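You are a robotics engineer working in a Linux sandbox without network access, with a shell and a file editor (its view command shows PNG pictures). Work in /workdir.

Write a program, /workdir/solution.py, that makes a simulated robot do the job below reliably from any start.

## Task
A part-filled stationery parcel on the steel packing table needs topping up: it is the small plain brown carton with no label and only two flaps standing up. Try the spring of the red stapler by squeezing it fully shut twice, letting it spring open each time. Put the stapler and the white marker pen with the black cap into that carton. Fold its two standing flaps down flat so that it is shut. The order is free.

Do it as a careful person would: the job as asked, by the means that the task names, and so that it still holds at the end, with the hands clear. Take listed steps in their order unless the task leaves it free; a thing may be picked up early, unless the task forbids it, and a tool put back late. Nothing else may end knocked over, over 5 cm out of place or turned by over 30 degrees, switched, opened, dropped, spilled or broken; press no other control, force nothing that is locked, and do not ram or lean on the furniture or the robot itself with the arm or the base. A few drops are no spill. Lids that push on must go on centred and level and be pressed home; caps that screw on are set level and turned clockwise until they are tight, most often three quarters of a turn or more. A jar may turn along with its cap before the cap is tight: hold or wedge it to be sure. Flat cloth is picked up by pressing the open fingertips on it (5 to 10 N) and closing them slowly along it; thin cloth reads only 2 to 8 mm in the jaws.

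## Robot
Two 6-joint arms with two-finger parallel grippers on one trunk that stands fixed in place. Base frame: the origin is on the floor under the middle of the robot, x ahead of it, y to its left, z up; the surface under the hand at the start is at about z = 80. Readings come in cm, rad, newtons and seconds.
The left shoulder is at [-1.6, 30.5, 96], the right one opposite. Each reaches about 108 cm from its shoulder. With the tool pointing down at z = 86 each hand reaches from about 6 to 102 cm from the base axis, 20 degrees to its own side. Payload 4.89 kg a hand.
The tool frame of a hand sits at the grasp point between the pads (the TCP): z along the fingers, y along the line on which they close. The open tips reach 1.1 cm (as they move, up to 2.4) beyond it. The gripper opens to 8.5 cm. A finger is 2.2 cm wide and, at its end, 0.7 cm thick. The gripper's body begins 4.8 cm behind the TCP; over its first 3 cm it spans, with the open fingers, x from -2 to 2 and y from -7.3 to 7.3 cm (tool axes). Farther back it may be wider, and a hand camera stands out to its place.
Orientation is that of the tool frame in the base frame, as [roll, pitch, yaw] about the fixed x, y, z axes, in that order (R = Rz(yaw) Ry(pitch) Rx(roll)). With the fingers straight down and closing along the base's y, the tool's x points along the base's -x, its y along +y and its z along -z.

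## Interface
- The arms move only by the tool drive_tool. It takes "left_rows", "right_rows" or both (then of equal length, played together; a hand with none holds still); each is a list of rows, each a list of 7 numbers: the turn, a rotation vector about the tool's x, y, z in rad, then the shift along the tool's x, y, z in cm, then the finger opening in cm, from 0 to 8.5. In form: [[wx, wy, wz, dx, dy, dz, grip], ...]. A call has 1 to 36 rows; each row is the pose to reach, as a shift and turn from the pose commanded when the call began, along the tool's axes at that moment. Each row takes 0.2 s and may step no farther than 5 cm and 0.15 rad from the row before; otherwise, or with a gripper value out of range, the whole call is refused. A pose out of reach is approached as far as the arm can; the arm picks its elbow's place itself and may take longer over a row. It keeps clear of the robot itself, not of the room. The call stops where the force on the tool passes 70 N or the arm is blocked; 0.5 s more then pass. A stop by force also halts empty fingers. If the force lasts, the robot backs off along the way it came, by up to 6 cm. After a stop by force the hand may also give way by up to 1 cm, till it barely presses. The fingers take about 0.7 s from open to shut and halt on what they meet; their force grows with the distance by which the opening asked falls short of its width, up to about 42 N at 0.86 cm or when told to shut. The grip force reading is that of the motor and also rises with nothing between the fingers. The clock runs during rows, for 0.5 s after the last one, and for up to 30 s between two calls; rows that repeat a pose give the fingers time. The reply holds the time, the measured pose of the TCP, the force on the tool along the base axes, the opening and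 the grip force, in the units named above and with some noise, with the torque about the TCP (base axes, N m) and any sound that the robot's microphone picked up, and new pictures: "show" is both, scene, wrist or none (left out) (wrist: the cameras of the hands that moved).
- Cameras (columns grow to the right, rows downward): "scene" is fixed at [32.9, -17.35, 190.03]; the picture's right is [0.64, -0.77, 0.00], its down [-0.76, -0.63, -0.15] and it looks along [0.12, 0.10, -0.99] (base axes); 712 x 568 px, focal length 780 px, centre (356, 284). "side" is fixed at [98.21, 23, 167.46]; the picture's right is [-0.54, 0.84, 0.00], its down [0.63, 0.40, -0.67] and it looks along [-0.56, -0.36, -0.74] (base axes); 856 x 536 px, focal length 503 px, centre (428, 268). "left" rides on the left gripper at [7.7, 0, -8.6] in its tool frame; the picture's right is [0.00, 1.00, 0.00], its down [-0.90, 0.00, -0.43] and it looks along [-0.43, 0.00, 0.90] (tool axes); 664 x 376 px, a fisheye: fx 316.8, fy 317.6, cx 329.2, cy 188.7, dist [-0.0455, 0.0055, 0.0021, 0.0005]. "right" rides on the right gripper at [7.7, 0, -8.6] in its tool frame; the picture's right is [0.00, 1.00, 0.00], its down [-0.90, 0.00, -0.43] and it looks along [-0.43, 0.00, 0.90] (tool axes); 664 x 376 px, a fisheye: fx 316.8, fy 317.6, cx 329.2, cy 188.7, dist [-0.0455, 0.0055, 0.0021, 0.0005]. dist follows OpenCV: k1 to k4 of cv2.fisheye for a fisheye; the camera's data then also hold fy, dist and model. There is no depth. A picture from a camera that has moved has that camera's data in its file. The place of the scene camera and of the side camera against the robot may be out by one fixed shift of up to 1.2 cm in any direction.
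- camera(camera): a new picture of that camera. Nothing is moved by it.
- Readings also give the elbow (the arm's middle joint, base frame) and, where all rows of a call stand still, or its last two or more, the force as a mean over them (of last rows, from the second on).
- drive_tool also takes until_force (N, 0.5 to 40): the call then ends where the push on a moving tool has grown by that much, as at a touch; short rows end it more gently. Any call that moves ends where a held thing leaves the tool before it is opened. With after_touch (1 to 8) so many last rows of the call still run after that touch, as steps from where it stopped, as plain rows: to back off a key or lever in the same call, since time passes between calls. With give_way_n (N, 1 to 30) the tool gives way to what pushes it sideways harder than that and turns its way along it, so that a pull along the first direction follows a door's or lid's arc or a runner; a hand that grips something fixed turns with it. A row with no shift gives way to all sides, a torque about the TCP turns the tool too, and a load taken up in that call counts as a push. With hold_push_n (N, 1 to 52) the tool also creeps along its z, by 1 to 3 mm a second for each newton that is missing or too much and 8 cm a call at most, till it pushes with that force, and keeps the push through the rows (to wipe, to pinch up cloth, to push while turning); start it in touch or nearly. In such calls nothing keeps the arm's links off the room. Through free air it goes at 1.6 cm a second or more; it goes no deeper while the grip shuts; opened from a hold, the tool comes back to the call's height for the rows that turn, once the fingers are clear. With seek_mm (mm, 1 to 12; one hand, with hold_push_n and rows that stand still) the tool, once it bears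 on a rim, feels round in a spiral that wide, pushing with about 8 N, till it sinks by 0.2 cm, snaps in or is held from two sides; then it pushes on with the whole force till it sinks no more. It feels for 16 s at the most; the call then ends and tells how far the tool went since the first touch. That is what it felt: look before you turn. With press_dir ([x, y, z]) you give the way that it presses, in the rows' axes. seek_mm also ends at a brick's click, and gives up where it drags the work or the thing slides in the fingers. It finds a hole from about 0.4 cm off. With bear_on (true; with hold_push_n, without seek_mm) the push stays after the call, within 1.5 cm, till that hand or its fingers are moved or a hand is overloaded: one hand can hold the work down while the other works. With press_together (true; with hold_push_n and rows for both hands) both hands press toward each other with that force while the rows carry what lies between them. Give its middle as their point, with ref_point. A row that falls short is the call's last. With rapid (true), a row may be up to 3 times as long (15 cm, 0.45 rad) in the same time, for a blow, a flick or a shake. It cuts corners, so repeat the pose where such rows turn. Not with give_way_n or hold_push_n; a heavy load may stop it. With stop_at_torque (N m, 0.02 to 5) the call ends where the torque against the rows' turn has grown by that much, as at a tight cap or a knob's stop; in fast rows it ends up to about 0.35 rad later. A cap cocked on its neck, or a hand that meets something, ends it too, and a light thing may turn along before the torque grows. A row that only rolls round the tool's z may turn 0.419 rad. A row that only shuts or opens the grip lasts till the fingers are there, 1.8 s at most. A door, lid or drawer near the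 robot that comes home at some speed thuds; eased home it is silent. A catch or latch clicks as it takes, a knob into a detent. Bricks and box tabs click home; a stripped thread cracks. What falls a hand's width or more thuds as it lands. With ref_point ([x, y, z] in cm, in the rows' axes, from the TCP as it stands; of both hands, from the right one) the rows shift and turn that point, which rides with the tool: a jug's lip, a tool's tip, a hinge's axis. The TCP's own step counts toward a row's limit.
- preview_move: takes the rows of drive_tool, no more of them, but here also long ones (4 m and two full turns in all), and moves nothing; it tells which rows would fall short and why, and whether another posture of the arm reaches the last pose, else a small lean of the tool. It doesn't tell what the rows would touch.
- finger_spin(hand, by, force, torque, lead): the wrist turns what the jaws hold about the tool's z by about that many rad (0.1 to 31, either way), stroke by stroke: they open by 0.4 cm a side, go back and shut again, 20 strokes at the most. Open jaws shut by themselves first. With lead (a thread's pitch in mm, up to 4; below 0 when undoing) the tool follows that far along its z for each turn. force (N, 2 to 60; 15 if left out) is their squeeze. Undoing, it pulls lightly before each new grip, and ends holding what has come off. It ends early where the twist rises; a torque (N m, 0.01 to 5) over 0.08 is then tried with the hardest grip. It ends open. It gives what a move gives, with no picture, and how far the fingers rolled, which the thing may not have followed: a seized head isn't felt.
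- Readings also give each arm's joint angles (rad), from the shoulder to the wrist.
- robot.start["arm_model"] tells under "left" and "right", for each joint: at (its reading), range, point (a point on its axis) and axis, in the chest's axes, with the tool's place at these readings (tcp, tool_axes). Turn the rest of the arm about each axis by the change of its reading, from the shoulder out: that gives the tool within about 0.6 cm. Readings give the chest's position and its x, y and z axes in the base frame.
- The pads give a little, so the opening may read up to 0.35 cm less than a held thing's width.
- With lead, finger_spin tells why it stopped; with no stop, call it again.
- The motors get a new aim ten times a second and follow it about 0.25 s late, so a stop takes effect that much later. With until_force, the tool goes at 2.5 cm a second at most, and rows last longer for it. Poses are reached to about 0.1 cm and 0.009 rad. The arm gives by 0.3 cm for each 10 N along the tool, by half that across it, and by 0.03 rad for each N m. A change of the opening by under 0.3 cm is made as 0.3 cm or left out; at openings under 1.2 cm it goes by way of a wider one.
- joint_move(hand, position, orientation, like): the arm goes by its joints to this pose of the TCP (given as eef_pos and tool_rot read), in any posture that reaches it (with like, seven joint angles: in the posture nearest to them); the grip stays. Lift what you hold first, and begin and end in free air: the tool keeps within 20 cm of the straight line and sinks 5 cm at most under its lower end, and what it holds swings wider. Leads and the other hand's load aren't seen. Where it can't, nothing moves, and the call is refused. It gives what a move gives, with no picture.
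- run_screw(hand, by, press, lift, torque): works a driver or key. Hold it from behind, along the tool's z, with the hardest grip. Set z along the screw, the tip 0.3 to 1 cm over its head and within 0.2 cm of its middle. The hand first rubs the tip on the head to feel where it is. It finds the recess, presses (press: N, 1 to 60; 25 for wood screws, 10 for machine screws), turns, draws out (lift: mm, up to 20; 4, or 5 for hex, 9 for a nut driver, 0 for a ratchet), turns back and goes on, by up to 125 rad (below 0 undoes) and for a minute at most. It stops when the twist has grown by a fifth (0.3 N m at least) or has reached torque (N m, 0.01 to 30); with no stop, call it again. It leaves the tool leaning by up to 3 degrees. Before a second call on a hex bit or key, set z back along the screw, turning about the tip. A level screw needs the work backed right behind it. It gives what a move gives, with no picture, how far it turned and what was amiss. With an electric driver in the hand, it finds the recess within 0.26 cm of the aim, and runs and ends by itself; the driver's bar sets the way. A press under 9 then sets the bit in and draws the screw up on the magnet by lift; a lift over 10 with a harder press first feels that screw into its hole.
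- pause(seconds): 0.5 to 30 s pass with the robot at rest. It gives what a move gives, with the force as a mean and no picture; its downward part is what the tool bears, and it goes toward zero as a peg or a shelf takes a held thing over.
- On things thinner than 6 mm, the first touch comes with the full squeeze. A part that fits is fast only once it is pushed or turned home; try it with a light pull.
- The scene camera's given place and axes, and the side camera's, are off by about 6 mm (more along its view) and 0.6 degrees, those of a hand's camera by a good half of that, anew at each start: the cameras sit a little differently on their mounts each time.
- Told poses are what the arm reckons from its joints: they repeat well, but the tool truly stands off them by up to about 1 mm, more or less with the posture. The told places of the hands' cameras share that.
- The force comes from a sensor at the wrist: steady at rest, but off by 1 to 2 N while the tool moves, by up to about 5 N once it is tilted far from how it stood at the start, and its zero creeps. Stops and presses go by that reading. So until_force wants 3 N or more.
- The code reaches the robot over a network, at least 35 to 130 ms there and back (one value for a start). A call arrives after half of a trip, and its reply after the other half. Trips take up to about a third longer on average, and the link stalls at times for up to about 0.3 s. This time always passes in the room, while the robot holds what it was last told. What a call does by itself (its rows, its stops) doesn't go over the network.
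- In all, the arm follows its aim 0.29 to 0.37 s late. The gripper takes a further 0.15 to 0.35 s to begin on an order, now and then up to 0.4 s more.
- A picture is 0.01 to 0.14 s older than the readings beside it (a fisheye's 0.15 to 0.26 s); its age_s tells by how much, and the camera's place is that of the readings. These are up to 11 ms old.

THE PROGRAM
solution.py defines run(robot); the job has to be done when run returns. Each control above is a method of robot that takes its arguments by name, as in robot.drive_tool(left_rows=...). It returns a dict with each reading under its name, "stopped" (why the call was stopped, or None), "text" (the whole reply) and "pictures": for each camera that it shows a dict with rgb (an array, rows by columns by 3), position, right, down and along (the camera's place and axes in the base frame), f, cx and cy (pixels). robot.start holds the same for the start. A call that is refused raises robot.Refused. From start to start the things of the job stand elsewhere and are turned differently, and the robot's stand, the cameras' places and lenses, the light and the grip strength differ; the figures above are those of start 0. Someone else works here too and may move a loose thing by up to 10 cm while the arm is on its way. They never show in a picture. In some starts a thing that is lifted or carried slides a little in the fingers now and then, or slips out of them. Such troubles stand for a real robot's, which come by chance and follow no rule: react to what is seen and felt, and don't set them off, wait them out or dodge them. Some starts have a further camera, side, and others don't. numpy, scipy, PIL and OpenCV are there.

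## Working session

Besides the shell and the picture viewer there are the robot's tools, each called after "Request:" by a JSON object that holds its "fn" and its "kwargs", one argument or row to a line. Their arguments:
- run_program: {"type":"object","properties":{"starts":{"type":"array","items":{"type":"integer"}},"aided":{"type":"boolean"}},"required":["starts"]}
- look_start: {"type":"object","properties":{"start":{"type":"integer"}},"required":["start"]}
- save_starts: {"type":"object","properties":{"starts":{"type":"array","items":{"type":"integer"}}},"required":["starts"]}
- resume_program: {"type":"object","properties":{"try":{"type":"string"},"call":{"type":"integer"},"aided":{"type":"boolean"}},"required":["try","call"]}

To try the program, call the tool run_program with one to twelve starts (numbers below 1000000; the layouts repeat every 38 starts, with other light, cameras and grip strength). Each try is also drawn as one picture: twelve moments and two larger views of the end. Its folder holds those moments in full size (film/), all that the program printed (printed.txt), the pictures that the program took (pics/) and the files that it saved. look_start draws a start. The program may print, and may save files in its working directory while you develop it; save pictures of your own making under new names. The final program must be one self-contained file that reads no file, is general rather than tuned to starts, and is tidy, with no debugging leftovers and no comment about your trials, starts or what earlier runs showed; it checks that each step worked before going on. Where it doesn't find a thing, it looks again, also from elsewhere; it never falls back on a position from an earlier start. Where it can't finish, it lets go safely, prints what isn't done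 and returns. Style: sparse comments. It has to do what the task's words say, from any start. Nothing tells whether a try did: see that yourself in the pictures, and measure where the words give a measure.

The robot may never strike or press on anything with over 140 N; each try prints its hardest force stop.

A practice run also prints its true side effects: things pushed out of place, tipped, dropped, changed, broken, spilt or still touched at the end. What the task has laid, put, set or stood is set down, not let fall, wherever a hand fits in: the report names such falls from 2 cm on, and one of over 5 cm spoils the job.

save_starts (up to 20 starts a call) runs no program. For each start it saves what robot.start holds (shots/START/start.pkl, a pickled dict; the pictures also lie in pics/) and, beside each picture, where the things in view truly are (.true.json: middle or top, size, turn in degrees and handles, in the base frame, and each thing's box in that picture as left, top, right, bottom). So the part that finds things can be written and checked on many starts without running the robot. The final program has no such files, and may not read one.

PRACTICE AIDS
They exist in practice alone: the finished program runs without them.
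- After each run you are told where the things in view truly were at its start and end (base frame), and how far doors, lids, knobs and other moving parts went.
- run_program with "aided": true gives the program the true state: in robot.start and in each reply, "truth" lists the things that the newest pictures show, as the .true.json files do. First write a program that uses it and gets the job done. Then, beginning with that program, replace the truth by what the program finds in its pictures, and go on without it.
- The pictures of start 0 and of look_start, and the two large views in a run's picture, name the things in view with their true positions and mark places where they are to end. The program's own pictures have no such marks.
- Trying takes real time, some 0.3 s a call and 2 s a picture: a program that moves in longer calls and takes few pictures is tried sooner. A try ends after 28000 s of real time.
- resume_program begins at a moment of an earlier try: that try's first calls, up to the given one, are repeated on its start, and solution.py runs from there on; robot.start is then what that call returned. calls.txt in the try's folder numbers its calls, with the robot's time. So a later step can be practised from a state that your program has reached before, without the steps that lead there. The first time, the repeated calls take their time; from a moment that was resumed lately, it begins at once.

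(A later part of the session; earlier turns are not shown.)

```bash
cd /workdir; cat dev/p1_geom.py dev/p2_things.py
```

```text
"""Try the stapler's spring, pack the stapler and the marker into the small carton, fold it shut.

Lengths are in cm and angles in rad, in the robot's base frame. A pose is a pair (position, rotation matrix).
"""
from itertools import product

import cv2
import numpy as np
from scipy import ndimage
from scipy.spatial.transform import Rotation, Slerp

HANDS = ("left", "right")
TABLE = 80.0
NEAREST, FARTHEST = (18, -75), (95, 80)
UP = np.array([0.0, 0.0, 1.0])
FLIP = np.diag([1.0, -1.0, -1.0])
OPEN = 8.5
HAND_CAMERA = np.array([7.7, 0.0, -8.6])
RNG = np.random.default_rng(0)


class Stuck(Exception):
    """The job cannot go on."""


# ---------------------------------------------------------------- geometry

def second(pair):
    return pair[1]


def norm(v):
    return np.sqrt(dot(v, v))


def dot(a, b):
    return np.einsum("...i,...i->...", a, b)


def unit(v):
    v = np.asarray(v, float)
    return v / (norm(v)[..., None] + 1e-9)


def vec(x, y, z):
    return np.stack(np.broadcast_arrays(x, y, z), -1).astype(float)


def turn(axis, angle):
    angle = np.asarray(angle, float)
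    return Rotation.from_euler(axis, angle.reshape(-1, 1)).as_matrix().reshape(angle.shape + (3, 3))


def compose(a, b):
    return a[0] + np.einsum("...ij,...j->...i", a[1], b[0]), a[1] @ b[1]


def invert(a):
    back = np.swapaxes(a[1], -1, -2)
    return -np.einsum("...ij,...j->...i", back, a[0]), back


def carry(pose, points):
    return pose[0][..., None, :] + points @ np.swapaxes(pose[1], -1, -2)


def angle_between(a, b):
    return float(Rotation.from_matrix(a.T @ b).magnitude())


def chain(a, b, count, radius):
    """Spheres (x, y, z, radius) in a row from a to b."""
    return np.column_stack([np.linspace(a, b, count), np.full(count, radius)])


def segment_distance(points, a, b):
    t = np.clip((points - a) @ (b - a) / ((b - a) @ (b - a)), 0, 1)
    return norm(points - a - t[..., None] * (b - a))


def search(score, low, high, first=600, rounds=8):
    """Maximise a vectorised score over a box by sampling ever closer to the best points."""
    low, high = np.array(low, float), np.array(high, float)
    tried = RNG.uniform(low, high, (first, len(low)))
    value = score(tried)
    for spread in np.geomspace(0.1, 0.004, rounds):
        best = np.argsort(-value)[:16]
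        a, b, c = tried[best][RNG.integers(len(best), size=(3, 160))]
        new = a + RNG.uniform(0, 0.8, (160, 1)) ** 2 * (b - c) + RNG.normal(size=a.shape) * spread * (high - low)
        new = np.clip(new, low, high)
        tried, value = np.vstack([tried[best], new]), np.r_[value[best], score(new)]
    return tried[value.argmax()], float(value.max())


# ---------------------------------------------------------------- the robot's shape

def tip_reach(gap):
    return 2.4 - 1.3 * (gap / OPEN) ** 2.5


def hand_spheres(gap):
    tip, parts = tip_reach(gap), [chain((0, 0, -12.5), (0, 0, -27.5), 7, 4.0)]
    for y in (-1, 1):
        for x in (-1, 1):
            parts.append(chain((.5 * x, y * (gap / 2 + .55), tip - .6), (.5 * x, y * (gap / 2 + .8), tip - 3.6), 3, .65))
            parts.append(chain((x, y * (gap / 2 + 2.3), tip - 5), (1.1 * x, y * (5.5 + .14 * gap), 2 * tip - 11), 4, .95))
        parts.append([[0, 2.2 * y, -7, 2.2]])
        parts.append([[x, .7 * y, z, .85] for x, z in ((9.4, -10.1), (8.8, -8.8), (7.8, -10.7), (-4.9, -8.8), (-4.9, -11.1))])
    return np.vstack(parts)


class Arm:
    """Closed-form posture of one arm, elbow up, for any number of tool poses."""
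    UPPER, FORE, OFFSET, WRIST_1, WRIST_2, TOOL = 42.5, 39.2, 13.4, 12.7, 10.0, 24.2
    ROLL_LIMIT = 2.95

    def __init__(self, start, hand):
        self.base = np.array(start["arm_model"][hand]["point"][0]) + start["chest position"]
        self.side = 1 if hand == "left" else -1

    def wrist(self, position, along):
        centre = position - self.TOOL * along
        x, y = centre[..., 0] - self.base[0], centre[..., 1] - self.base[1]
        bearing = np.arctan2(y, x) + self.side * np.arcsin(np.clip(self.OFFSET / np.hypot(x, y), 0, 1))
        out = vec(np.cos(bearing), np.sin(bearing), 0)
        across = np.cross(UP, out)
        return centre, out, across, unit(np.cross(along, across))

    def roll(self, pose):
        along, x = pose[1][..., 2], pose[1][..., 0]
        link = self.wrist(pose[0], along)[3]
        return np.arctan2(dot(np.cross(x, link), along), -dot(link, x))

    def rotation(self, position, along, roll):
        link = self.wrist(position, along)[3]
        x = -link * np.cos(roll)[..., None] - np.cross(along, link) * np.sin(roll)[..., None]
        return np.stack(np.broadcast_arrays(x, np.cross(along, x), along), -1)

    def links(self, pose):
        """The links as (from, to, radius), and how much reach and joint range is to spare."""
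        along = pose[1][..., 2]
        centre, out, across, link = self.wrist(pose[0], along)
        middle = centre - self.WRIST_2 * link
        first = middle + self.WRIST_1 * self.side * across
        x, y = dot(first - self.base, out), first[..., 2] - self.base[2]
        span = np.hypot(x, y)
        lift = np.arctan2(y, x) + np.arccos(np.clip((self.UPPER ** 2 + span ** 2 - self.FORE ** 2) / (2 * self.UPPER * span), -1, 1))
        upper = self.UPPER * (np.cos(lift)[..., None] * out + np.sin(lift)[..., None] * UP)
        elbow, shoulder = self.base + upper, self.base - self.OFFSET * self.side * across
        spare = np.min([self.UPPER + self.FORE - 0.8 - span, span - 16, x - 6, 20 * (0.9 - np.abs(dot(along, across))),
                        20 * (self.ROLL_LIMIT - np.abs(self.roll(pose)))], 0)
        return [(centre, middle - 3 * link, 4.4), (middle, first + 3 * self.side * across, 4.4),
                (first, elbow, 6.0), (shoulder + upper, shoulder, 6.0)], spare

    def spheres(self, pose, tool):
        links, spare = self.links(pose)
        points, radii = [carry(pose, tool[:, :3])], [tool[:, 3]]
        for (a, b, radius), count in zip(links, (5, 6, 10, 6)):
            points.append(np.linspace(a, b, count, axis=-2))
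            radii.append(np.full(count, radius))
        return np.concatenate(points, -2), np.concatenate(radii), spare


# ---------------------------------------------------------------- the things

class Carton:
    """Its x runs from one standing flap to the other; the two side flaps hang inside."""
    HALF, RIM, HINGE, FLAP, HANG = 9.75, 20.15, 19.9, 9.7, np.radians(168)
    ROLL_OUTER, ROLL_INNER, ROLL_TOP = 5.35, 3.8, 5.6
    name, faint = "carton", 0.6

    def __init__(self, x, y, yaw, flaps=(0.0, 0.0), roll=(0.0, 0.0)):
        self.yaw, self.flaps, self.roll = yaw, np.array(flaps, float), np.array(roll, float)
        self.pose = (vec(x, y, TABLE), turn("z", yaw))

    def local(self, points):
        return (points - self.pose[0]) @ self.pose[1]

    def holds(self, point):
        x, y, z = self.local(point)
        return max(abs(x), abs(y)) < self.HALF and z < self.RIM

    def distance(self, points):
        x, y, z = np.moveaxis(self.local(points).astype(np.float32), -1, 0)

        def panel(inward, sideways, rise, angle):
            c, s = np.cos(angle), np.sin(angle)
            along, off = inward * s + rise * c, inward * c - rise * s
            beyond = np.maximum(np.abs(along - self.FLAP / 2) - self.FLAP / 2, 0)
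            return np.sqrt(off ** 2 + beyond ** 2 + np.maximum(sideways - self.HALF, 0) ** 2) - 0.22

        ax, ay = np.abs(x), np.abs(y)
        walls = np.hypot(np.maximum(ax, ay) - self.HALF + 0.3, np.maximum(z - self.RIM + 0.3, 0)) - 0.3
        standing = panel(self.HALF - 0.15 - ax, ay, z - self.HINGE, np.where(x < 0, *self.flaps.astype(np.float32)))
        return np.minimum(np.minimum(walls, standing), panel(self.HALF - 0.25 - ay, ax, z - self.RIM, float(self.HANG)))


class Pen:
    """Its x runs along the axis toward the cap, from the middle."""
    name = "marker"
    spheres = chain((-5.9, 0, 0), (5.9, 0, 0), 6, 0.9)
    capsule = (vec(-5.9, 0, 0), vec(5.9, 0, 0), 0.9)
    rest, widths, opening, release = 0.9, (1.1, 2.3), 4.4, 1.1
    grips, tilt, lane, lean = 3.0, 0.22, (2.5, 3.1), 0.4
    dark_spot, faint, clear, packed = (4.2, 0.9, 2.0), 0.42, 0.54, 0.33

    @staticmethod
    def grasp(at, pitch, tilt, flip):
        rotation = turn("y", pitch) @ turn("z", np.pi * flip) @ FLIP
        depth = (0.7 - 1.1 * np.abs(np.sin(pitch)) - 1.7 * np.abs(tilt)) / np.cos(pitch)
        return vec(at, 0, 0) + rotation[..., 2] * (depth - 2.4)[..., None], rotation


class Stapler:
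    """Its x runs toward the nose, from the middle of the base's underside."""
    name = "stapler"
    spheres = np.vstack([chain((-5.7, 0, 1.8), (5.7, 0, 1.8), 6, 1.9), chain((-5.5, 0, 2.8), (5.2, 0, 4.1), 3, 1.7)])
    capsule = (vec(-5.5, 0, 2.2), vec(5.2, 0, 3.0), 2.7)
    cover = np.array([(x, side * y, z) for side in (-1, 1) for x, y, z in (
        (-7.2, .85, 3.1), (-6.95, 1.3, 3.8), (-6.65, 1.65, 3.0), (-5.85, 1.7, 4.0), (-2, 1.1, 4.95), (0, 1.5, 2.9),
        (.15, 1.8, 5.1), (2.5, 1.0, 5.65), (5, 1.2, 3.7), (6.1, 1.55, 5.3), (5.85, .9, 5.9), (6.5, 1.2, 4.35), (6.85, .75, 5.35))])
    base = dark_spot = None
    rest, widths, opening, release = 0.0, (2.7, 4.2), 6.2, 1.1
    grips, tilt, lane, lean = 2.0, 0.0, (0.0, 2.2), 0.0
    faint, clear, packed = 0.45, 0.62, 0.25
    PRESS_AT, TOUCHED, SHUT = 4.2, 7.8, 7.2

    @staticmethod
    def grasp(at, pitch, tilt, flip):
        rotation = turn("y", pitch) @ turn("z", np.pi * flip) @ FLIP
        return vec(at, 0, 4.3 + 0.12 * at) - 0.5 * rotation[..., 2], rotation


class Upturned(Stapler):
    """The stapler on its cover, its grey sole rising toward the nose."""
    spheres = np.vstack([chain((-5.6, 0, 2.8), (5.6, 0, 4.9), 6, 2.0), chain((-5, 0, 1.7), (5.5, 0, 1.7), 3, 1.7)])
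    dark_spot, faint, clear = (0.0, 5.6, 3.5), 0.5, 0.7


def fallen_stapler(side):
    def laid(points):
        return points[..., [0, 2, 1]] * [1, side, 1] + [0, -2.55 * side, 1.9]

    class Fallen(Stapler):
        """The stapler on its side, its cover toward one end of y. Base holds lines on and just beyond its dark base."""
        cover, base = laid(Stapler.cover), laid(vec(np.linspace(-6, 6.5, 8), [[1.7], [0]], [[0.4], [-1.3]]))
        spheres = np.column_stack([laid(Stapler.spheres[:, :3]), Stapler.spheres[:, 3]])
        widths, opening, release, clear = (2.7, 5.6), OPEN, 2.0, 0.52

        @staticmethod
        def grasp(at, pitch, tilt, flip):
            rotation = turn("y", pitch) @ turn("z", np.pi * flip) @ FLIP
            return vec(at - 1, 0, 1.1) - 2.1 * rotation[..., 2], rotation

    return Fallen


FALLEN = [Upturned, fallen_stapler(1), fallen_stapler(-1)]
```

```bash
cd /workdir; cat dev/p3_vision.py
```

```text
# ---------------------------------------------------------------- seeing

class View:
    """A picture with its camera. Colours are kept as logarithms, and as NaN where the robot's spheres hide them."""

    def __init__(self, picture, centres, radii):
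        self.position = np.array(picture["position"], float)
        self.axes = np.array([picture[key] for key in ("right", "down", "along")], float)
        self.focal = np.array([picture["f"], picture.get("fy", picture["f"])])
        self.centre = np.array([picture["cx"], picture["cy"]])
        self.fisheye = picture.get("dist")
        red, green, blue = np.log(cv2.GaussianBlur(picture["rgb"].astype(np.float32), (0, 0), 0.8) + 12).transpose(2, 0, 1)
        self.light, self.red = (red + green + blue) / 3, red + blue - 2 * green
        self.brown, self.glare = red - blue - np.percentile(red - blue, 15), red > np.log(254)
        hidden = np.zeros(red.shape, np.uint8)
        hidden[[0, -1]] = hidden[:, [0, -1]] = 1
        if self.fisheye is not None:
            hidden[norm((np.dstack(np.indices(red.shape)[::-1]) - self.centre) / self.focal) > 0.98] = 1
        for pixel, distance, radius in zip(self.project(centres), norm(centres - self.position), radii):
            if distance > radius + 2 and norm(pixel) < 2000:
                size = self.focal[0] * (1.1 * radius / distance + 0.02)
                cv2.circle(hidden, (int(pixel[0]), int(pixel[1])), int(size), 1, -1)
        self.hidden = hidden > 0
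        self.light[self.hidden] = self.brown[self.hidden] = np.nan

    def project(self, points):
        local = (points - self.position) @ self.axes.T
        flat, depth = local[..., :2], local[..., 2]
        if self.fisheye is None:
            return self.centre + self.focal * flat / np.maximum(depth, 0.1)[..., None]
        radius = norm(flat) + 1e-9
        angle = np.arctan2(radius, depth)
        bent = angle * np.polyval([*self.fisheye[::-1], 1], np.minimum(angle, 1.5) ** 2)
        return self.centre + self.focal * flat * (np.where(angle < 1.02, bent, 9) / radius)[..., None]

    def rays(self, pixels):
        flat = (pixels - self.centre) / self.focal
        if self.fisheye is not None:
            angles = np.linspace(0, 1.5, 100)
            angle = np.interp(norm(flat), angles * np.polyval([*self.fisheye[::-1], 1], angles ** 2), angles)
            flat = unit(flat) * np.tan(angle)[..., None]
        return unit(vec(flat[..., 0], flat[..., 1], 1) @ self.axes)

    def look(self, image, points):
        return sample(image, self.project(points))


def sample(image, pixels):
    """The image's values at these pixels; NaN outside it."""
    flat = pixels.reshape(-1, 2).astype(np.float32)
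    grid = np.resize(flat, (len(flat) // 1000 + 1, 1000, 2))
    values = cv2.remap(image, grid, None, cv2.INTER_LINEAR, borderValue=float("nan"))
    return values.ravel()[:len(flat)].reshape(pixels.shape[:-1])


def squash(contrast, half):
    return np.nan_to_num(contrast / (np.abs(contrast) + half))


def lying(x, height):
    """Level poses from rows of (x, y, yaw)."""
    return vec(x[..., 0], x[..., 1], height), turn("z", x[..., 2])


def row_of(pose):
    return np.array([*pose[0][:2], np.arctan2(pose[1][1, 0], pose[1][0, 0])])


def peaks(candidates, values, apart, count):
    """The best candidates that lie apart from each other."""
    found = []
    while len(found) < count and len(values):
        found.append(candidates[values.argmax()])
        far = norm(candidates[:, :2] - found[-1][:2]) > apart
        candidates, values = candidates[far], values[far]
    return found


def work_area(step):
    return np.mgrid[NEAREST[0]:FARTHEST[0]:step, NEAREST[1]:FARTHEST[1]:step].reshape(2, -1).T


def with_yaws(places, yaws):
    return np.column_stack([np.repeat(places, len(yaws), 0), np.tile(yaws, len(places))])


def in_parts(score, x):
    return np.concatenate([score(x[i:i + 3000]) for i in range(0, len(x), 3000)] or [[]])


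def flap_edges(sign, angles):
    """The three free edges of a standing flap at these angles: (angle, edge, end, xyz)."""
    hinge, half = vec(sign * Carton.HALF, 0, Carton.HINGE), vec(0, Carton.HALF - 0.3, 0)
    tip = hinge + Carton.FLAP * vec(-sign * np.sin(angles), 0, np.cos(angles))
    corners = np.stack(np.broadcast_arrays(hinge - half, tip - half, tip + half, hinge + half), -2)
    return np.stack([corners[..., :3, :], corners[..., 1:, :]], -2)


def outline(view, pose, edges, middle, reach, count):
    """How well cardboard ends at the edges, which lie round the middle, and how long they look: (pose, edge)."""
    points = np.linspace(edges[..., 0, :], edges[..., 1, :], 2 * count + 1, axis=-2)[..., 1::2, :]
    points = carry(pose, points.reshape(points.shape[:-3] + (-1, 3)))
    pixels = view.project(points).reshape(len(points), -1, count, 2)
    tangent = np.gradient(pixels, axis=2)
    normal = unit(tangent[..., ::-1] * [1, -1])
    normal *= reach * np.sign(dot(normal, pixels - view.project(carry(pose, middle))[:, None]))[..., None]
    brown, light = sample(view.brown, pixels - normal), sample(view.light, pixels - normal)
    value = (squash(np.maximum(brown - sample(view.brown, pixels + normal), 0), 0.25)
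             + 0.3 * squash(np.abs(light - sample(view.light, pixels + normal)), 0.2)
             - np.nan_to_num(np.clip(1 - 5 * brown, 0, 1)))
    return value.mean(-1), np.where(norm(tangent) < view.focal[0], norm(tangent), 0).sum(-1)


def spot_cartons(view):
    """Places (x, y, yaw) where a small carton with two flaps up and a tape roll in it may stand, with their scores."""
    corners = Carton.HALF * np.array([(-1, -1, 0), (1, -1, 0), (1, 1, 0), (-1, 1, 0)])
    rim = corners + Carton.RIM * UP
    edges = np.vstack([flap_edges(-1, 0.05), flap_edges(1, 0.05), np.stack([corners, np.roll(corners, 1, 0)], 1),
                       np.stack([corners, rim], 1), rim.reshape(2, 2, 3)])
    scale = view.focal[0] / (view.position[2] - TABLE - Carton.RIM)

    def score(x, reach, count):
        value, length = outline(view, lying(x, TABLE), edges, Carton.RIM * UP[None], reach * scale, count)
        return (value * length).sum(-1) / scale / 100

    places = work_area(2.0)
    places = places[view.look(view.brown, vec(*places.T, TABLE + Carton.RIM)) > 0.25]
    rows, span = with_yaws(places, np.arange(-np.pi / 2, np.pi / 2, 0.16)), np.array([2.5, 2.5, 0.15])
    fits = [search(lambda x: score(x, 0.6, 8), row - span, row + span, 300, 4)
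            for row in peaks(rows, in_parts(lambda x: score(x, 1.5, 3), rows), 12, 4)]
    return [(x, value + fit_roll(view, x[:2])[1]) for x, value in fits]


def fit_carton(view, guess, span, swing):
    """The place (x, y, yaw) of the open carton below a hand's camera, and how clearly it shows across and along."""
    half, x = Carton.HALF, np.array(guess, float)

    def lines(image, way, offset, height):
        """The image along two lines that lie so far to each side of the middle: (yaw, shift, side, sample)."""
        points = vec(shifts[:, None, None] + [[-offset], [offset]], np.linspace(-length, length, 13), height)
        points = points[..., [1, 0, 2]] if way else points
        values = view.look(image, carry((vec(x[0], x[1], TABLE), turn("z", yaws)), points.reshape(-1, 3)))
        return values.reshape(len(yaws), *points.shape[:-1])

    def step(image, way, offset, height, soft):
        return squash(lines(image, way, offset - 0.3, height) - lines(image, way, offset + 0.3, height), soft).mean(-1)

    for span, swing, pitch, length in ((span, swing, 0.15, 5), (min(span, 2.5), 0.06, 0.07, 7)):
        shifts, yaws = np.arange(-span, span, pitch), x[2] + np.arange(-swing, swing, pitch / 6)
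        sides = [lines(view.light, 0, half - 0.25 + aside, Carton.HINGE) for aside in (-0.3, 0.3)]
        crease = squash(lines(view.light, 0, half - 0.25, Carton.HINGE) - np.maximum(*sides), 0.05).mean(-1)
        along = (crease + 0.5 * np.abs(step(view.light, 0, half - 0.35, 0.6, 0.08))).mean(-1)
        across = (step(view.brown, 1, half - 0.25, Carton.RIM, 0.3) - 0.6 * step(view.light, 1, half - 2.25, 10.7, 0.1)).mean(-1)
        best = (0.4 * along.max(1) + across.max(1)).argmax()
        x[:2] += turn("z", yaws[best])[:2, :2] @ shifts[[along[best].argmax(), across[best].argmax()]]
        x[2] = yaws[best]
    return x, across[best].max(), along[best].max()


def fit_flaps(sights, low, high):
    """The angles of the two standing flaps, from pairs of a view and the carton's place in it."""
    angles = np.arange(low, high, 0.01)

    def score(sign):
        edges = flap_edges(sign, angles)
        return sum(outline(view, lying(x, TABLE), edges, edges.mean((1, 2))[:, None], 2.5, 12)[0] @ [1, 2, 1] for view, x in sights)

    return [angles[score(sign).argmax()] for sign in (-1, 1)]


def fit_roll(view, guess):
    """The middle of the tape roll's pale ring, and how clearly it shows."""
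    around = turn("z", np.linspace(0, 2 * np.pi, 24, endpoint=False))[..., 0]
    radii = np.array([Carton.ROLL_INNER - 0.4, Carton.ROLL_INNER + 0.4, Carton.ROLL_OUTER - 0.4, Carton.ROLL_OUTER + 0.4])
    image = cv2.GaussianBlur(view.light, (0, 0), 1.2)

    def score(x):
        centres = vec(x[:, 0], x[:, 1], TABLE + Carton.ROLL_TOP)
        light = view.look(image, centres[:, None] + radii[:, None, None, None] * around)
        return squash(light[[1, 2]] - light[[0, 3]], 0.15).mean((0, 2))

    return search(score, guess - 4.5, guess + 4.5)


def pen_score(view, pose, reach):
    """How well a dark cap, a white barrel and a dark plug show at these poses; at most 1."""
    axis = pose[1][..., 0]
    side = unit(np.cross(view.position - pose[0], axis))
    frame = pose[0], np.stack([axis, side, np.cross(axis, side)], -1)
    inner, outer = 0.85 - reach, 1.05 + reach

    def look(points, image=view.light):
        return view.look(image, carry(frame, np.array(points)))

    def step(bright, dark):
        return squash(look(bright) - look(dark), 0.3).mean(-1)

    cap, barrel = (2.7, 4.2, 5.7), [(s, t, 0.7) for s, t in ((-4.8, 0), (-3.7, 0.3), (-0.8, -0.3), (0.5, 0))]
    signs = np.array([
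        step([(1.7 - reach, t, 0.7) for t in (-0.4, 0.4)], [(1.7 + reach, t, 0.7) for t in (-0.4, 0.4)]),
        step([(-5.95 + reach, t, 0.7) for t in (-0.3, 0.3)], [(-6.35, t, 0.7) for t in (-0.3, 0.3)]),
        step([(-7.1 - reach, 0, 0.2), (-6.35, outer, 0.2), (-6.35, -outer, 0.2)], [(-6.35, t, 0.6) for t in (0, inner, -inner)]),
        step([(7.0 + reach, 0, 0.2)], [(6.65 - reach, 0, 0.5)]),
        *[step([(s, k * outer, 0) for s in cap], [(s, k * inner, 0.3) for s in cap]) for k in (-1, 1)],
        squash(look(barrel).min(-1) - look([(s, 0.4, 0.7) for s in cap]).mean(-1), 0.3)])
    flaws = np.clip(look(barrel + [(4.2, 0, 0.8)], view.brown).mean(-1) - 0.3, 0, 1) + 0.2 * look(barrel).std(-1)
    return 0.6 * signs.mean(0) + 0.4 * np.sort(signs, 0)[:3].mean(0) - np.nan_to_num(flaws)


def sole_score(view, pose, reach):
    """How well an even, dark grey sole ends on its four sides at these poses; at most 1."""
    sides = carry((np.zeros(3), turn("z", np.arange(4) * np.pi / 2)), vec(1, np.linspace(-0.6, 0.6, 4), 0)).reshape(-1, 3)

    def look(image, beyond):
        x, y = sides[:, 0] * (7.5 + beyond), sides[:, 1] * (1.85 + beyond)
        return view.look(image, carry(pose, vec(x, y, 5.55 + 0.18 * x))).reshape(-1, 4, 4)

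    contrast = look(view.light, reach) - look(view.light, -reach) + 2 * np.maximum(look(view.red, reach) - 0.05, 0)
    steps = squash(np.nan_to_num(contrast, nan=0.06), 0.06).mean(-1)
    tint = np.maximum(look(view.brown, -1) - 0.2, look(view.red, -1) - 0.1).mean((1, 2))
    return 0.5 * (steps.mean(-1) + steps.min(-1)) - np.nan_to_num(np.maximum(tint, 0) + look(view.light, -1).std((1, 2)))


def dark_score(view, thing, x, reach=0.4):
    return (pen_score if thing is Pen else sole_score)(view, lying(x, TABLE + thing.rest), reach)


def spot_dark(view, thing):
    """Places (x, y, yaw) of a thing with a dark spot (so far along it, so high, so wide), with their scores."""
    along, height, radius = thing.dark_spot
    spots, around = work_area(0.5), radius * turn("z", np.arange(8) * np.pi / 4)[..., 0]
    centres = vec(*spots.T, TABLE + height)
    darker = view.look(view.light, centres[:, None] + around) - view.look(view.light, centres)[:, None]
    rows = with_yaws(spots[(darker > 0.15).sum(1) >= 4], np.arange(-np.pi, np.pi, 0.075))
    rows[:, :2] -= along * turn("z", rows[:, 2])[:, :2, 0]
    span = np.array([0.8, 0.8, 0.1])
    return [search(lambda x: dark_score(view, thing, x), row - span, row + span, 200, 5)
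            for row in peaks(rows, in_parts(lambda x: dark_score(view, thing, x, 0.7), rows), 5, 3)]


def packed_pen(view, carton):
    """The marker's place in the carton, where it is less brown than card and tape roll, and how clearly it shows."""
    ring = vec(*carton.roll, Carton.ROLL_TOP) + 4.6 * turn("z", np.arange(0, 6.2, 0.3))[..., 0]
    palest = np.median(np.nan_to_num(view.look(view.brown, carry(carton.pose, ring)), nan=9))
    along, height = np.linspace(-5.4, 5.8, 8), TABLE + Carton.ROLL_TOP + Pen.rest

    def score(x):
        pose = lying(x, height)
        left, middle, right = (view.look(view.brown, carry(pose, vec(along, side, 0.3))) for side in (-1.4, 0, 1.4))
        light = view.look(view.light, carry(pose, vec(along, 0, 0.3)))
        barrel = squash(np.minimum(np.minimum(left, right), palest) - middle, 0.15)[:, :5].mean(-1)
        cap = squash(light[:, :5].mean(-1, keepdims=True) - light, 0.4) + squash(left + right - 2 * middle, 0.3)
        return 0.7 * barrel + 0.15 * cap[:, 5:].mean(-1)

    middle = carton.pose[0][:2]
    x, value = search(score, [*middle - 8.5, -np.pi], [*middle + 8.5, np.pi], 20000)
    return lying(x, height), value


class Patch:
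    """A red patch of a picture, by how far its outline reaches in each direction as seen from the camera."""

    def __init__(self, view, contour):
        rays = view.rays(contour)
        self.view, self.middle = view, unit(rays.min(0) + rays.max(0))
        first = unit(np.cross(self.middle, view.axes[0]))
        ways = turn("z", np.linspace(0, 2 * np.pi, 32, endpoint=False))[:, :2, 0] @ [first, np.cross(self.middle, first)]
        reach = rays @ ways.T / (rays @ self.middle)[:, None]
        outermost = contour[reach.argmax(0)]
        self.ways, self.reach = ways, reach.max(0) + 0.5 / view.focal[0]
        self.whole = np.isfinite(sample(view.light, outermost + 0.5) + sample(view.light, outermost - 1.5))

    def score(self, kind, pose):
        """How well the stapler's cover at these poses fills the outline; at most 1."""
        points = carry(pose, kind.cover) - self.view.position
        depth = np.maximum(points @ self.middle, 1)
        distance = depth.mean(-1, keepdims=True)
        error = ((points @ self.ways.T / depth[..., None]).max(-2) - self.reach) * distance / (0.22 + distance / 400)
        match = 1 / (1 + error ** 2) - 0.02 * np.clip(-error, 0, 20)
        value = np.where(self.whole | (error < 0), match, np.maximum(match, 0.4)).mean(-1)
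        if kind.base is None:
            return value
        on, beyond = (self.view.look(self.view.light, carry(pose, line)) for line in kind.base)
        return value + 0.25 * (squash(beyond - on, 0.2).mean(-1) - 0.75)

    def place(self, height):
        eye = self.view.position
        return (eye + self.middle * (height - eye[2]) / min(self.middle[2], -0.05))[:2]


def red_patches(view):
    mask = cv2.morphologyEx((view.red > 0.22).astype(np.uint8), cv2.MORPH_OPEN, np.ones((3, 3)))
    contours = cv2.findContours(mask, cv2.RETR_EXTERNAL, cv2.CHAIN_APPROX_NONE)[0]
    return [Patch(view, c[:, 0].astype(float)) for c in sorted(contours, key=cv2.contourArea)[-8:] if cv2.contourArea(c) > 150]


def spot_staplers(view, kind, height):
    """Places (x, y, yaw) where the stapler may be at this height, with their scores."""
    found, centre = [], (kind.cover.min(0) + kind.cover.max(0)) / 2

    def rows(x):
        return x - (turn("z", x[..., 2]) @ centre) * [1, 1, 0]

    for patch in red_patches(view):
        middle = patch.place(height + centre[2])
        x, value = search(lambda x: patch.score(kind, lying(rows(x), height)), [*middle - 2.5, -np.pi], [*middle + 2.5, np.pi], 1000)
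        found.append((rows(x), value))
    return found


def packed_stapler(view, carton):
    height = TABLE + Carton.ROLL_TOP
    found = [(lying(x, height), value) for x, value in spot_staplers(view, Stapler, height)]
    return max([item for item in found if carton.holds(item[0][0])], key=second, default=(None, 0))


def spot(view, thing):
    """The places where a thing may be, the likeliest first."""
    found = spot_cartons(view) if thing is Carton else spot_dark(view, thing) if thing.dark_spot else spot_staplers(view, thing, TABLE)
    return [x for x, value in sorted(found, key=second, reverse=True) if value > thing.faint]


def refit(view, thing, guess):
    """The best place (x, y, yaw) of a thing on the table close to the guess, and its score."""
    patches, span = red_patches(view), np.array([2.0, 2.0, 0.2])

    def score(x):
        if thing.dark_spot:
            return dark_score(view, thing, x)
        return np.max([np.zeros(len(x))] + [patch.score(thing, lying(x, TABLE)) for patch in patches], 0)

    return search(score, guess - span, guess + span, 2000)


def packed(view, thing, carton):
    return (packed_pen if thing is Pen else packed_stapler)(view, carton)


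def lid_opening(view, carton):
    """The width over which the carton's top does not show as even, bright card."""
    x, y = np.mgrid[-8:8.1:0.25, -7:7.1]
    points = carry(carton.pose, vec(x, y, Carton.RIM))
    light = np.nan_to_num(view.look(view.light, points))
    uneven = (np.abs(light - np.percentile(light, 75)) > 0.3) | (light == 0) | (view.look(view.red, points) > 0.22)
    return 0.25 * np.sum(uneven.mean(1) > 0.4)


class Clutter:
    """The room that other cartons may take: cells that show as cardboard in every view, and stand or overhang."""
    STEP, CORNER, TALLEST, OVERHANG = 2.0, vec(20, -100, TABLE + 2), TABLE + 43, 13

    def __init__(self):
        self.grid = self.CORNER + self.STEP * np.moveaxis(np.indices((46, 100, 28)), 0, -1)
        self.free, self.card = np.zeros((2, *self.grid.shape[:3]), bool)
        self.field = np.full(self.free.shape, 99.0)

    def add(self, view):
        card = ndimage.binary_opening((view.brown > 0.27) & (view.red < 0.1), np.ones((3, 3)))
        # Glare may be cardboard, and small patches of other colours are labels or goods in a carton.
        patches = ndimage.label(~(card | view.glare | view.hidden))[0]
        bare = (patches > 0) & (np.bincount(patches.ravel())[patches] > 0.03 * card.size)
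        pixels, scale = view.project(self.grid), norm(self.grid - view.position) / view.focal[0]
        self.card |= scale * sample(np.where(view.hidden, np.nan, ndimage.distance_transform_edt(~card)), pixels) < 1.0
        self.free |= scale * sample(ndimage.distance_transform_edt(bare), pixels) > 1.2

    def update(self, carton):
        height = self.grid[..., 2]
        solid = self.card & ~self.free & (height < self.TALLEST) & (self.grid[..., 0] > self.CORNER[0])
        if carton:
            solid &= np.abs(carton.local(self.grid)[..., :2]).max(-1) > Carton.HALF + 6
        standing = solid & np.logical_and.accumulate(~self.free, -1)
        tall = standing & (height > TABLE + 18)
        if tall.any():
            solid &= standing | (self.STEP * ndimage.distance_transform_edt(~tall) < self.OVERHANG)
            self.field = self.STEP * (ndimage.distance_transform_edt(~solid) - ndimage.distance_transform_edt(solid))

    def distance(self, points):
        cells = np.moveaxis((points - self.CORNER) / self.STEP, -1, 0)
        return ndimage.map_coordinates(self.field, cells, order=1, mode="nearest") - self.STEP / 2
```

```bash
cd /workdir; cat dev/p4_robot.py; cat dev/wall.py; cat dev/trace.py
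```

```text
# ---------------------------------------------------------------- moving

def other_hand(hand):
    return HANDS[hand == "left"]


def raised(pose, heights):
    """The poses at each of these heights above them."""
    position = pose[0][..., None, :] + np.array(heights)[:, None] * UP
    return position, np.broadcast_to(pose[1][..., None, :, :], position.shape + (3,))


class Mover:
    """Moves the arms along paths that keep clear of what is known about the room."""

    def __init__(self, robot):
        self.robot, self.now = robot, robot.start
        self.arms = {hand: Arm(robot.start, hand) for hand in HANDS}
        self.grip = dict.fromkeys(HANDS, OPEN)
        self.held = dict.fromkeys(HANDS)
        self.places, self.carton, self.clutter = {}, None, Clutter()

    def pose(self, hand):
        return np.array(self.now[hand + "_eef_pos"]), Rotation.from_euler("xyz", self.now[hand + "_tool_rot"]).as_matrix()

    def gap(self, hand):
        return self.now[hand + "_finger_gap"]

    def push(self, hand):
        """The upward force on the resting hand."""
        self.now = self.robot.pause(seconds=0.6)
        return self.now[hand + "_contact_force"][2]

    def tool(self, hand):
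        """Spheres of a hand together with what it holds, in the tool frame."""
        if not self.held[hand]:
            return hand_spheres(max(self.gap(hand), self.grip[hand]))
        thing, grasp = self.held[hand]
        load = np.column_stack([carry(invert(grasp), thing.spheres[:, :3]), thing.spheres[:, 3]])
        return np.vstack([hand_spheres(self.gap(hand)), load])

    def distance(self, points, skip=None, other=None):
        """Distance to the carton, to the things but skip, and to the other arm if that is named."""
        capsules = [(*carry(place, np.array(thing.capsule[:2])), thing.capsule[2])
                    for thing, place in self.places.items() if thing is not skip]
        if other:
            position, rotation = self.pose(other)
            capsules += self.arms[other].links((position, rotation))[0]
            capsules.append((position - 5 * rotation[:, 2], position - 22 * rotation[:, 2], 9.0))
        distance = self.carton.distance(points) if self.carton else np.full(points.shape[:-1], 99.0)
        for a, b, radius in capsules:
            distance = np.minimum(distance, segment_distance(points, a, b) - radius)
        return distance

    def clearance(self, hand, pose, tool, skip=None, other=None):
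        """Least room left to known things or the arm's limits, and least room left to the clutter."""
        points, radii, spare = self.arms[hand].spheres(pose, tool)
        known = (self.distance(points, skip, other) - radii).min(-1)
        return np.minimum(known, spare), (self.clutter.distance(points) - radii).min(-1)

    def follow(self, hand, positions, rotations, step=3.5, hold=0, **options):
        """Drive through the poses; True unless the robot stopped on the way."""
        here = self.pose(hand)
        positions = np.vstack([here[0], positions])
        rotations = Rotation.from_matrix(np.vstack([here[1][None], rotations]))
        turns = (rotations[:-1].inv() * rotations[1:]).magnitude()
        length = np.r_[0, np.cumsum(np.maximum(norm(np.diff(positions, axis=0)) / step, turns / 0.12) + 1e-6)]
        count = int(np.ceil(length[-1]))
        pace = np.r_[0.5, np.ones(count - 1), 0.5] if count > 2 else np.ones(count)
        marks = np.minimum(np.cumsum(np.r_[pace, np.zeros(hold)]) / pace.sum(), 1) * length[-1]
        positions = np.column_stack([np.interp(marks, length, p) for p in positions.T])
        rotations = Slerp(length, rotations)(marks).as_matrix()
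        for part in np.array_split(np.arange(len(marks)), np.ceil(len(marks) / 25)):
            shifts, turns = compose(invert(self.pose(hand)), (positions[part], rotations[part]))
            rows = np.column_stack([Rotation.from_matrix(turns).as_rotvec(), shifts, np.full(len(part), self.grip[hand])])
            self.now = self.robot.drive_tool(**{hand + "_rows": rows.tolist()}, **options)
            position, rotation = self.pose(hand)
            if self.now["stopped"] or norm(position - positions[part[-1]]) + 8 * angle_between(rotation, rotations[part[-1]]) > 1.0:
                return False
        return True

    def straight(self, hand, position, rotation=None, **options):
        rotation = self.pose(hand)[1] if rotation is None else rotation
        return self.follow(hand, position[None], rotation[None], **options)

    def rise(self, hand, height):
        """Straight up until the hand is at least so high over the table."""
        position = self.pose(hand)[0]
        missing = TABLE + height - position[2]
        return missing < 0.3 or self.straight(hand, position + missing * UP, step=1.5, hold=1)

    def fingers(self, hand, gap):
        self.grip[hand] = float(np.clip(gap, 0, OPEN))
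        self.now = self.robot.drive_tool(**{hand + "_rows": [[0, 0, 0, 0, 0, 0, self.grip[hand]]] * 6})

    def route(self, hand, goal):
        """A smooth path to the goal, and whether it is free."""
        arm, start, tool = self.arms[hand], self.pose(hand), self.tool(hand)
        rolls = arm.roll(start), arm.roll(goal)

        def path(x, count):
            t = np.linspace(0, 1, count)[:, None]
            bend = 3 * t * (1 - t) * ((1 - t) * x[:, None, :3] + t * x[:, None, 3:6])
            positions = start[0] + t * (goal[0] - start[0]) + bend
            share = np.clip((t - 0.5 * x[:, None, 6:7]) / (1 - 0.5 * x[:, None, 6:7] - 0.5 * x[:, None, 7:]), 0, 1)
            along = unit(start[1][:, 2] + share * (goal[1][:, 2] - start[1][:, 2]))
            return positions, arm.rotation(positions, along, rolls[0] + share[..., 0] * (rolls[1] - rolls[0]))

        def room(x, count):
            poses = path(x, count)
            known, clutter = self.clearance(hand, poses, tool, other=other_hand(hand))
            floor = (carry(poses, tool[:, :3])[..., 2] - tool[:, 3]).min(-1) - TABLE
            return np.minimum(known, floor), clutter

        def score(x):
            known, clutter = room(x, 18)
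            near = np.maximum(4 - known, 0) ** 2 + 30 * np.maximum(1 - known, 0) + 0.3 * np.maximum(4 - clutter, 0) ** 2
            return -near.mean(-1) - 0.01 * (norm(x[:, :3]) + norm(x[:, 3:6]))

        best, span = np.zeros((1, 8)), 12 + 0.4 * norm(goal[0] - start[0])
        for effort in (300, 1200):
            if score(best)[0] < -0.05:
                best = search(score, [-span, -span, -0.3 * span] * 2 + [0, 0], [span] * 6 + [0.8, 0.8], effort, 4)[0][None]
            known = room(best, 60)[0][0]
            free = known.min() > min(0, known[0] - 0.3, max(known[-1], -0.5) - 0.3)
            if free:
                break
        positions, rotations = path(best, 60)
        return positions[0, 1:], rotations[0, 1:], free

    def travel(self, hand, goal):
        positions, rotations, free = self.route(hand, goal)
        return free and self.follow(hand, positions, rotations, step=2.5 if self.held[hand] else 3.5, hold=2)

    def park(self, hand):
        arm = self.arms[hand]
        position = vec(arm.base[0] + 28, arm.base[1] + 18 * arm.side, TABLE + 47)
        if norm(self.pose(hand)[0] - position) > 2:
            self.grip[hand] = OPEN
            self.travel(hand, (position, arm.rotation(position, -UP, 0.0)))

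    def engage(self, hand):
        """Make the room free for this hand."""
        self.park(other_hand(hand))
        self.grip[hand] = OPEN


# ---------------------------------------------------------------- finding

class Finder(Mover):
    """Finds the carton and the things, roughly from afar and then closely with a hand's camera."""

    def __init__(self, robot):
        super().__init__(robot)
        self.fixed = [camera for camera in ("scene", "side") if camera in robot.start["pictures"]]
        self.errors = {camera: np.zeros(3) for camera in (*HANDS, *self.fixed)}
        self.overview, self.kinds = [], {thing.name: [thing] for thing in (Carton, Pen, Stapler)}
        for camera, picture in robot.start["pictures"].items():
            self.take_in(camera, picture)

    def take_in(self, camera, picture):
        centres, radii, _ = zip(*(self.arms[hand].spheres(self.pose(hand), self.tool(hand)) for hand in HANDS))
        view = View(picture, np.vstack(centres), np.concatenate(radii))
        view.position += self.errors[camera] @ view.axes
        if camera != "side" and view.position[2] > TABLE + 25:
            self.clutter.add(view)
            self.clutter.update(self.carton)
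        return view

    def view(self, camera):
        return self.take_in(camera, self.robot.camera(camera=camera)["pictures"][camera])

    def viewpoints(self):
        """Views of the table: the last ones from afar, new ones, then the hands' from several stations."""
        yield from self.overview
        for hand in HANDS:
            self.park(hand)
        self.overview = [self.view(camera) for camera in self.fixed]
        yield from self.overview
        for hand, x, y in (("left", 45, 25), ("right", 45, -25), ("left", 36, -5), ("left", 40, 52), ("right", 40, -52)):
            self.engage(hand)
            position = vec(x, y, TABLE + 45)
            if self.travel(hand, (position, self.arms[hand].rotation(position, -UP, 0.0))):
                yield self.view(hand)

    def look_twice(self, place, aside=1):
        """The nearer hand, and its views of a place from two opposite sides that no carton blocks."""
        target = vec(place[0], place[1], TABLE + 1)
        hand = min(HANDS, key=lambda hand: norm(target - self.arms[hand].base))
        arm, poses, views = self.arms[hand], [], []
        self.engage(hand)
        widest = 1.2 if self.carton and not self.carton.holds(target) else 0
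        outward, upward, swing = np.mgrid[-24:20:2, 0:7:3, -widest:widest + 0.1:0.4].reshape(3, -1)
        centres = target + np.outer(outward, unit((target - arm.base) * [1, 1, 0])) + np.outer(43 + upward, UP)
        value = -0.1 * (np.abs(outward) + upward) - 0.3 * np.abs(swing)
        for roll in sorted((-1.57, 1.57), key=lambda roll: abs(roll - arm.roll(self.pose(hand)))):
            rotations = arm.rotation(centres, -UP, roll + swing)
            poses.append((centres + aside * rotations[..., 0], rotations))
            known, clutter = self.clearance(hand, poses[-1], hand_spheres(OPEN))
            value += np.minimum(known, 2) + 0.3 * np.minimum(clutter, 3)
            if widest:
                sight = np.linspace(target, carry(poses[-1], HAND_CAMERA[None])[:, 0], 20)
                value += 0.2 * np.minimum(self.carton.distance(sight).min(0), 6) + 0.1 * np.minimum(self.clutter.distance(sight).min(0), 4)
        for positions, rotations in poses:
            if self.travel(hand, (positions[value.argmax()], rotations[value.argmax()])):
                views.append(self.view(hand))
        return hand, views

    def merge(self, hand, views, rows):
        """The mean of two opposite views' fits if they agree; what they differ by is the camera's error."""
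        shift, swing = rows[1][:2] - rows[0][:2], np.arctan(np.tan(rows[1][2] - rows[0][2]))
        if norm(shift) > 3 or abs(swing) > 0.15:
            return None
        if norm(shift) < 2.4:
            self.errors[hand] += views[0].axes @ vec(*shift / 2, 0)
        return rows[0] + np.r_[shift, swing] / 2

    def confirm_carton(self, guess):
        hand, views = self.look_twice(guess)
        fits = [fit_carton(view, guess, 7, np.pi / 2) for view in views]
        if len(fits) < 2 or min(fit[1] for fit in fits) < 0.55:
            return False
        rolls = [fit_roll(view, fit[0][:2]) for view, fit in zip(views, fits)]
        row = self.merge(hand, views, [fit[0] for fit in fits]) if max(map(second, rolls)) > 0.4 else None
        if row is None:
            return False
        rows = [np.r_[fit[0][:2], row[2]] for fit in fits]
        flaps = fit_flaps(list(zip(views, rows)), -0.27, 0.7)
        roll = np.mean([roll[0] - fit[:2] for roll, fit in zip(rolls, rows)], 0) @ turn("z", row[2])[:2, :2]
        self.carton = Carton(*row, flaps, roll)
        self.clutter.update(self.carton)
        return True

    def confirm(self, thing, guess):
        if thing is Carton:
            return self.confirm_carton(guess)
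        hand, views = self.look_twice(guess, 3)
        if len(views) < 2:
            return False
        options = []
        for kind in self.kinds[thing.name]:
            near = [[x for x in self.guesses(view, kind) if norm(x[:2] - guess[:2]) < 16] for view in views]
            for first in near[0][:1] + near[1][:2]:
                for way in (0, np.pi):
                    rows, values = zip(*(refit(view, kind, first + [0, 0, way]) for view in views))
                    options.append(((kind, rows), np.mean(values)))
        for (kind, rows), value in sorted(options, key=lambda option: (option[0][0] is Upturned, -option[1])):
            row = self.merge(hand, views, rows) if value > kind.clear else None
            if row is not None:
                self.places[kind] = lying(row, TABLE + kind.rest)
                return True
        return False

    def guesses(self, view, thing):
        """Likely places of a thing on the table, outside the carton."""
        rows = [x for x in spot(view, thing) if np.all((x[:2] > NEAREST) & (x[:2] < FARTHEST))]
        return [x for x in rows if not (self.carton and self.carton.holds(vec(x[0], x[1], TABLE)))]

    def find(self, thing):
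        for view in self.viewpoints():
            if any(self.confirm(thing, guess) for kind in self.kinds[thing.name][:2] for guess in self.guesses(view, kind)[:2]):
                return True
        return False

    def locate(self, thing):
        """Find a thing unless its place is known; returns its kind, which tells how it lies."""
        kinds = self.kinds[thing.name]
        if not any(kind in self.places for kind in kinds) and not self.find(thing):
            raise Stuck(f"the {thing.name} was not found")
        return max(kinds, key=lambda kind: kind in self.places)

    def find_inside(self, thing):
        fits = [packed(view, thing, self.carton) for view in self.look_twice(self.carton.pose[0])[1]]
        if not fits or min(map(second, fits)) < thing.packed:
            return False
        self.places[thing] = max(fits, key=second)[0]
        return True

    def still_there(self, hand, thing):
        """Look at a thing from close by and correct its place; False if it has moved."""
        view, guess = self.view(hand), row_of(self.places.pop(thing))
        row, value = refit(view, thing, guess)
        if value > thing.faint and norm(row[:2] - guess[:2]) < 1.4 and abs(row[2] - guess[2]) < 0.12:
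            self.places[thing] = lying(row, TABLE + thing.rest)
            return True
        for row in self.guesses(view, thing)[:1]:
            if refit(view, thing, row)[1] > thing.clear:
                self.places[thing] = lying(row, TABLE + thing.rest)
        self.overview = []
        return False

    def carton_still_there(self, view):
        """Compare the carton's place with a close view and correct it; False if it has moved."""
        guess = row_of(self.carton.pose)
        row, across, along = fit_carton(view, guess, 11, 0.5)
        if across < 0.4 or along < 0.2 or (norm(row[:2] - guess[:2]) < 1.3 and abs(row[2] - guess[2]) < 0.08):
            return True
        self.move_carton(Carton(*row, self.carton.flaps, self.carton.roll))
        return False

    def move_carton(self, carton):
        for thing, place in self.places.items():
            if self.carton.holds(place[0]):
                self.places[thing] = compose(compose(carton.pose, invert(self.carton.pose)), place)
        self.carton = carton

# DEV: lay the load along the carton's wall and push it up to the wall
_todo = {'marker', 'stapler'}
_rng = np.random.default_rng()
_stow = Job.stow
def _stow2(s, hand, hint):
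    thing, grasp = s.held[hand]
    if thing.name not in _todo: return _stow(s, hand, hint)
    _todo.discard(thing.name); c = s.carton
    axes = [c.pose[1][:, i] * k for i in (0, 1) for k in (-1, 1)]; away = max(axes, key=lambda a: a[1]); ahead = np.cross(UP, away)
    spot_ = c.pose[0] + away * (Carton.HALF + 9) + ahead * _rng.uniform(-3, 5)
    opts = [lying(np.r_[spot_[:2], np.arctan2(ahead[1], ahead[0]) + k], TABLE + thing.rest) for k in (0, np.pi)]
    s.origin = max(opts, key=lambda p: s.clearance(hand, compose(p, grasp), s.tool(hand))[0])
    place = s.put_back(hand); s.rise(hand, 22)
    along = -np.cos(.5) * UP - np.sin(.5) * away; R = np.column_stack([np.cross(ahead, along), ahead, along])
    if R[:, 0] @ away < 0: R = R * [-1, -1, 1]
    start = vec(*place[0][:2], TABLE + 1.0) + 5 * away - 2.4 * along; s.grip[hand] = 0
    if s.travel(hand, (start + 9 * UP, R)):
        s.straight(hand, start, R, step=1.0); s.straight(hand, start - (_rng.uniform(7.5, 10) if thing is Pen else _rng.uniform(6.5, 8.5)) * away, R, step=0.4, until_force=4)
        s.straight(hand, s.pose(hand)[0] + away, R); s.rise(hand, 22)
    log('LAID'); s.overview = []; s.places.pop(thing, None)
Job.stow = _stow2


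# DEV tracing
import builtins, time, pickle, functools
np.set_printoptions(precision=2, suppress=True, linewidth=200)
_depth = [0]; _job = [None]; _log = []
def log(*a):
    with open('out.txt', 'a') as f: builtins.print(' ' * _depth[0] + ' '.join(str(x) for x in a), file=f)
def short(v):
    if isinstance(v, type): return v.name
    if isinstance(v, (bool, np.bool_, str, type(None), int)): return str(v)
    if isinstance(v, (float, np.floating)): return '%.2f' % v
    if isinstance(v, np.ndarray): return str(v) if v.ndim == 1 else ('' if v.ndim else '%.2f' % v)
    if isinstance(v, (tuple, list)): return '(' + ' '.join(filter(None, map(short, v[:5]))) + ')'
    return ''
def traced(name, f, method, enter):
    @functools.wraps(f)
    def g(*a, **k):
        args = ' '.join(filter(None, map(short, a[1:] if method else a)))
        if enter: log('>', name, args, 't=%.0f' % _job[0].now['t'])
        _depth[0] += enter
        try: r = f(*a, **k)
        finally: _depth[0] -= enter
        if enter: log('<', name, short(r))
        elif name not in ('straight', 'travel', 'follow') or not r: log(name, args, '=', short(r))
        return r
    return g
for n in 'find confirm find_inside pack shove_clear try_spring close_in pick_up stow let_go_inside lost trace put_back shut_carton fold withdraw'.split():
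    if hasattr(Job, n): setattr(Job, n, traced(n, getattr(Job, n), True, True))
for n in 'merge still_there carton_still_there plan_grasp plan_berth plan_press touch_cover press_shut push travel straight'.split():
    setattr(Job, n, traced(n, getattr(Job, n), True, False))
for n in 'refit fit_flaps lid_opening packed fit_carton'.split(): globals()[n] = traced(n, globals()[n], False, False)
class Rec:
    def __init__(s, robot): s.r = robot; s.start = robot.start; s.Refused = robot.Refused; s.T = {}; s.last = robot.start; s.see(robot.start)
    def see(s, r):
        for t in (r.get('truth') or []):
            o = s.T.get(t['name'])
            if o and 'centre' in o and 'centre' in t and t['name'] in ('stapler', 'marker pen', 'plain parcel carton', 'brown tape roll') and np.linalg.norm(np.subtract(o['centre'], t['centre'])) > 0.35:
                log('# truth', t['name'], o['centre'], o['yaw'], '->', t['centre'], t['yaw'], t['tilt'])
            s.T[t['name']] = t
    def pause(s, **k): s.last = s.r.pause(**k); return s.last
    def drive_tool(s, **k):
        r = s.last = s.r.drive_tool(**k); h = 'left' if 'left_rows' in k else 'right'
        ex = [l for l in r['text'].splitlines() if not l.startswith(('t:', 'left_', 'right_', 'chest', 'left joints', 'right joints'))]
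        if ex or r['stopped']: log('! t=%.0f' % r['t'], h, r[h + '_eef_pos'], r[h + '_contact_force'], r[h + '_finger_gap'], [e[:90] for e in ex])
        return r
    def camera(s, camera):
        r = s.r.camera(camera=camera); s.see(r)
        p = dict(r['pictures'][camera]); p['rgb'] = cv2.imencode('.png', p['rgb'])[1]; p['truth'] = dict(s.T); p['cam'] = camera; p['tag'] = str(len(_log))
        p['read'] = {k: v for k, v in s.last.items() if k not in ('pictures', 'truth', 'text', 'arm_model')}
        log('pic', len(_log), camera, p['read'].get(camera + '_eef_pos', '')); _log.append(p); return r
_init = Job.__init__
def _init2(s, robot): _job[0] = s; _init(s, robot)
Job.__init__ = _init2
_run = run
def run(robot):
    try: _run(Rec(robot))
    finally:
        j = _job[0]
        if j.carton: log('END carton', row_of(j.carton.pose), j.carton.roll, {k: v for k, v in j.errors.items() if v.any()}, 'cpu %.0f' % time.process_time())
        pickle.dump(_log, open('log.pkl', 'wb'))
```

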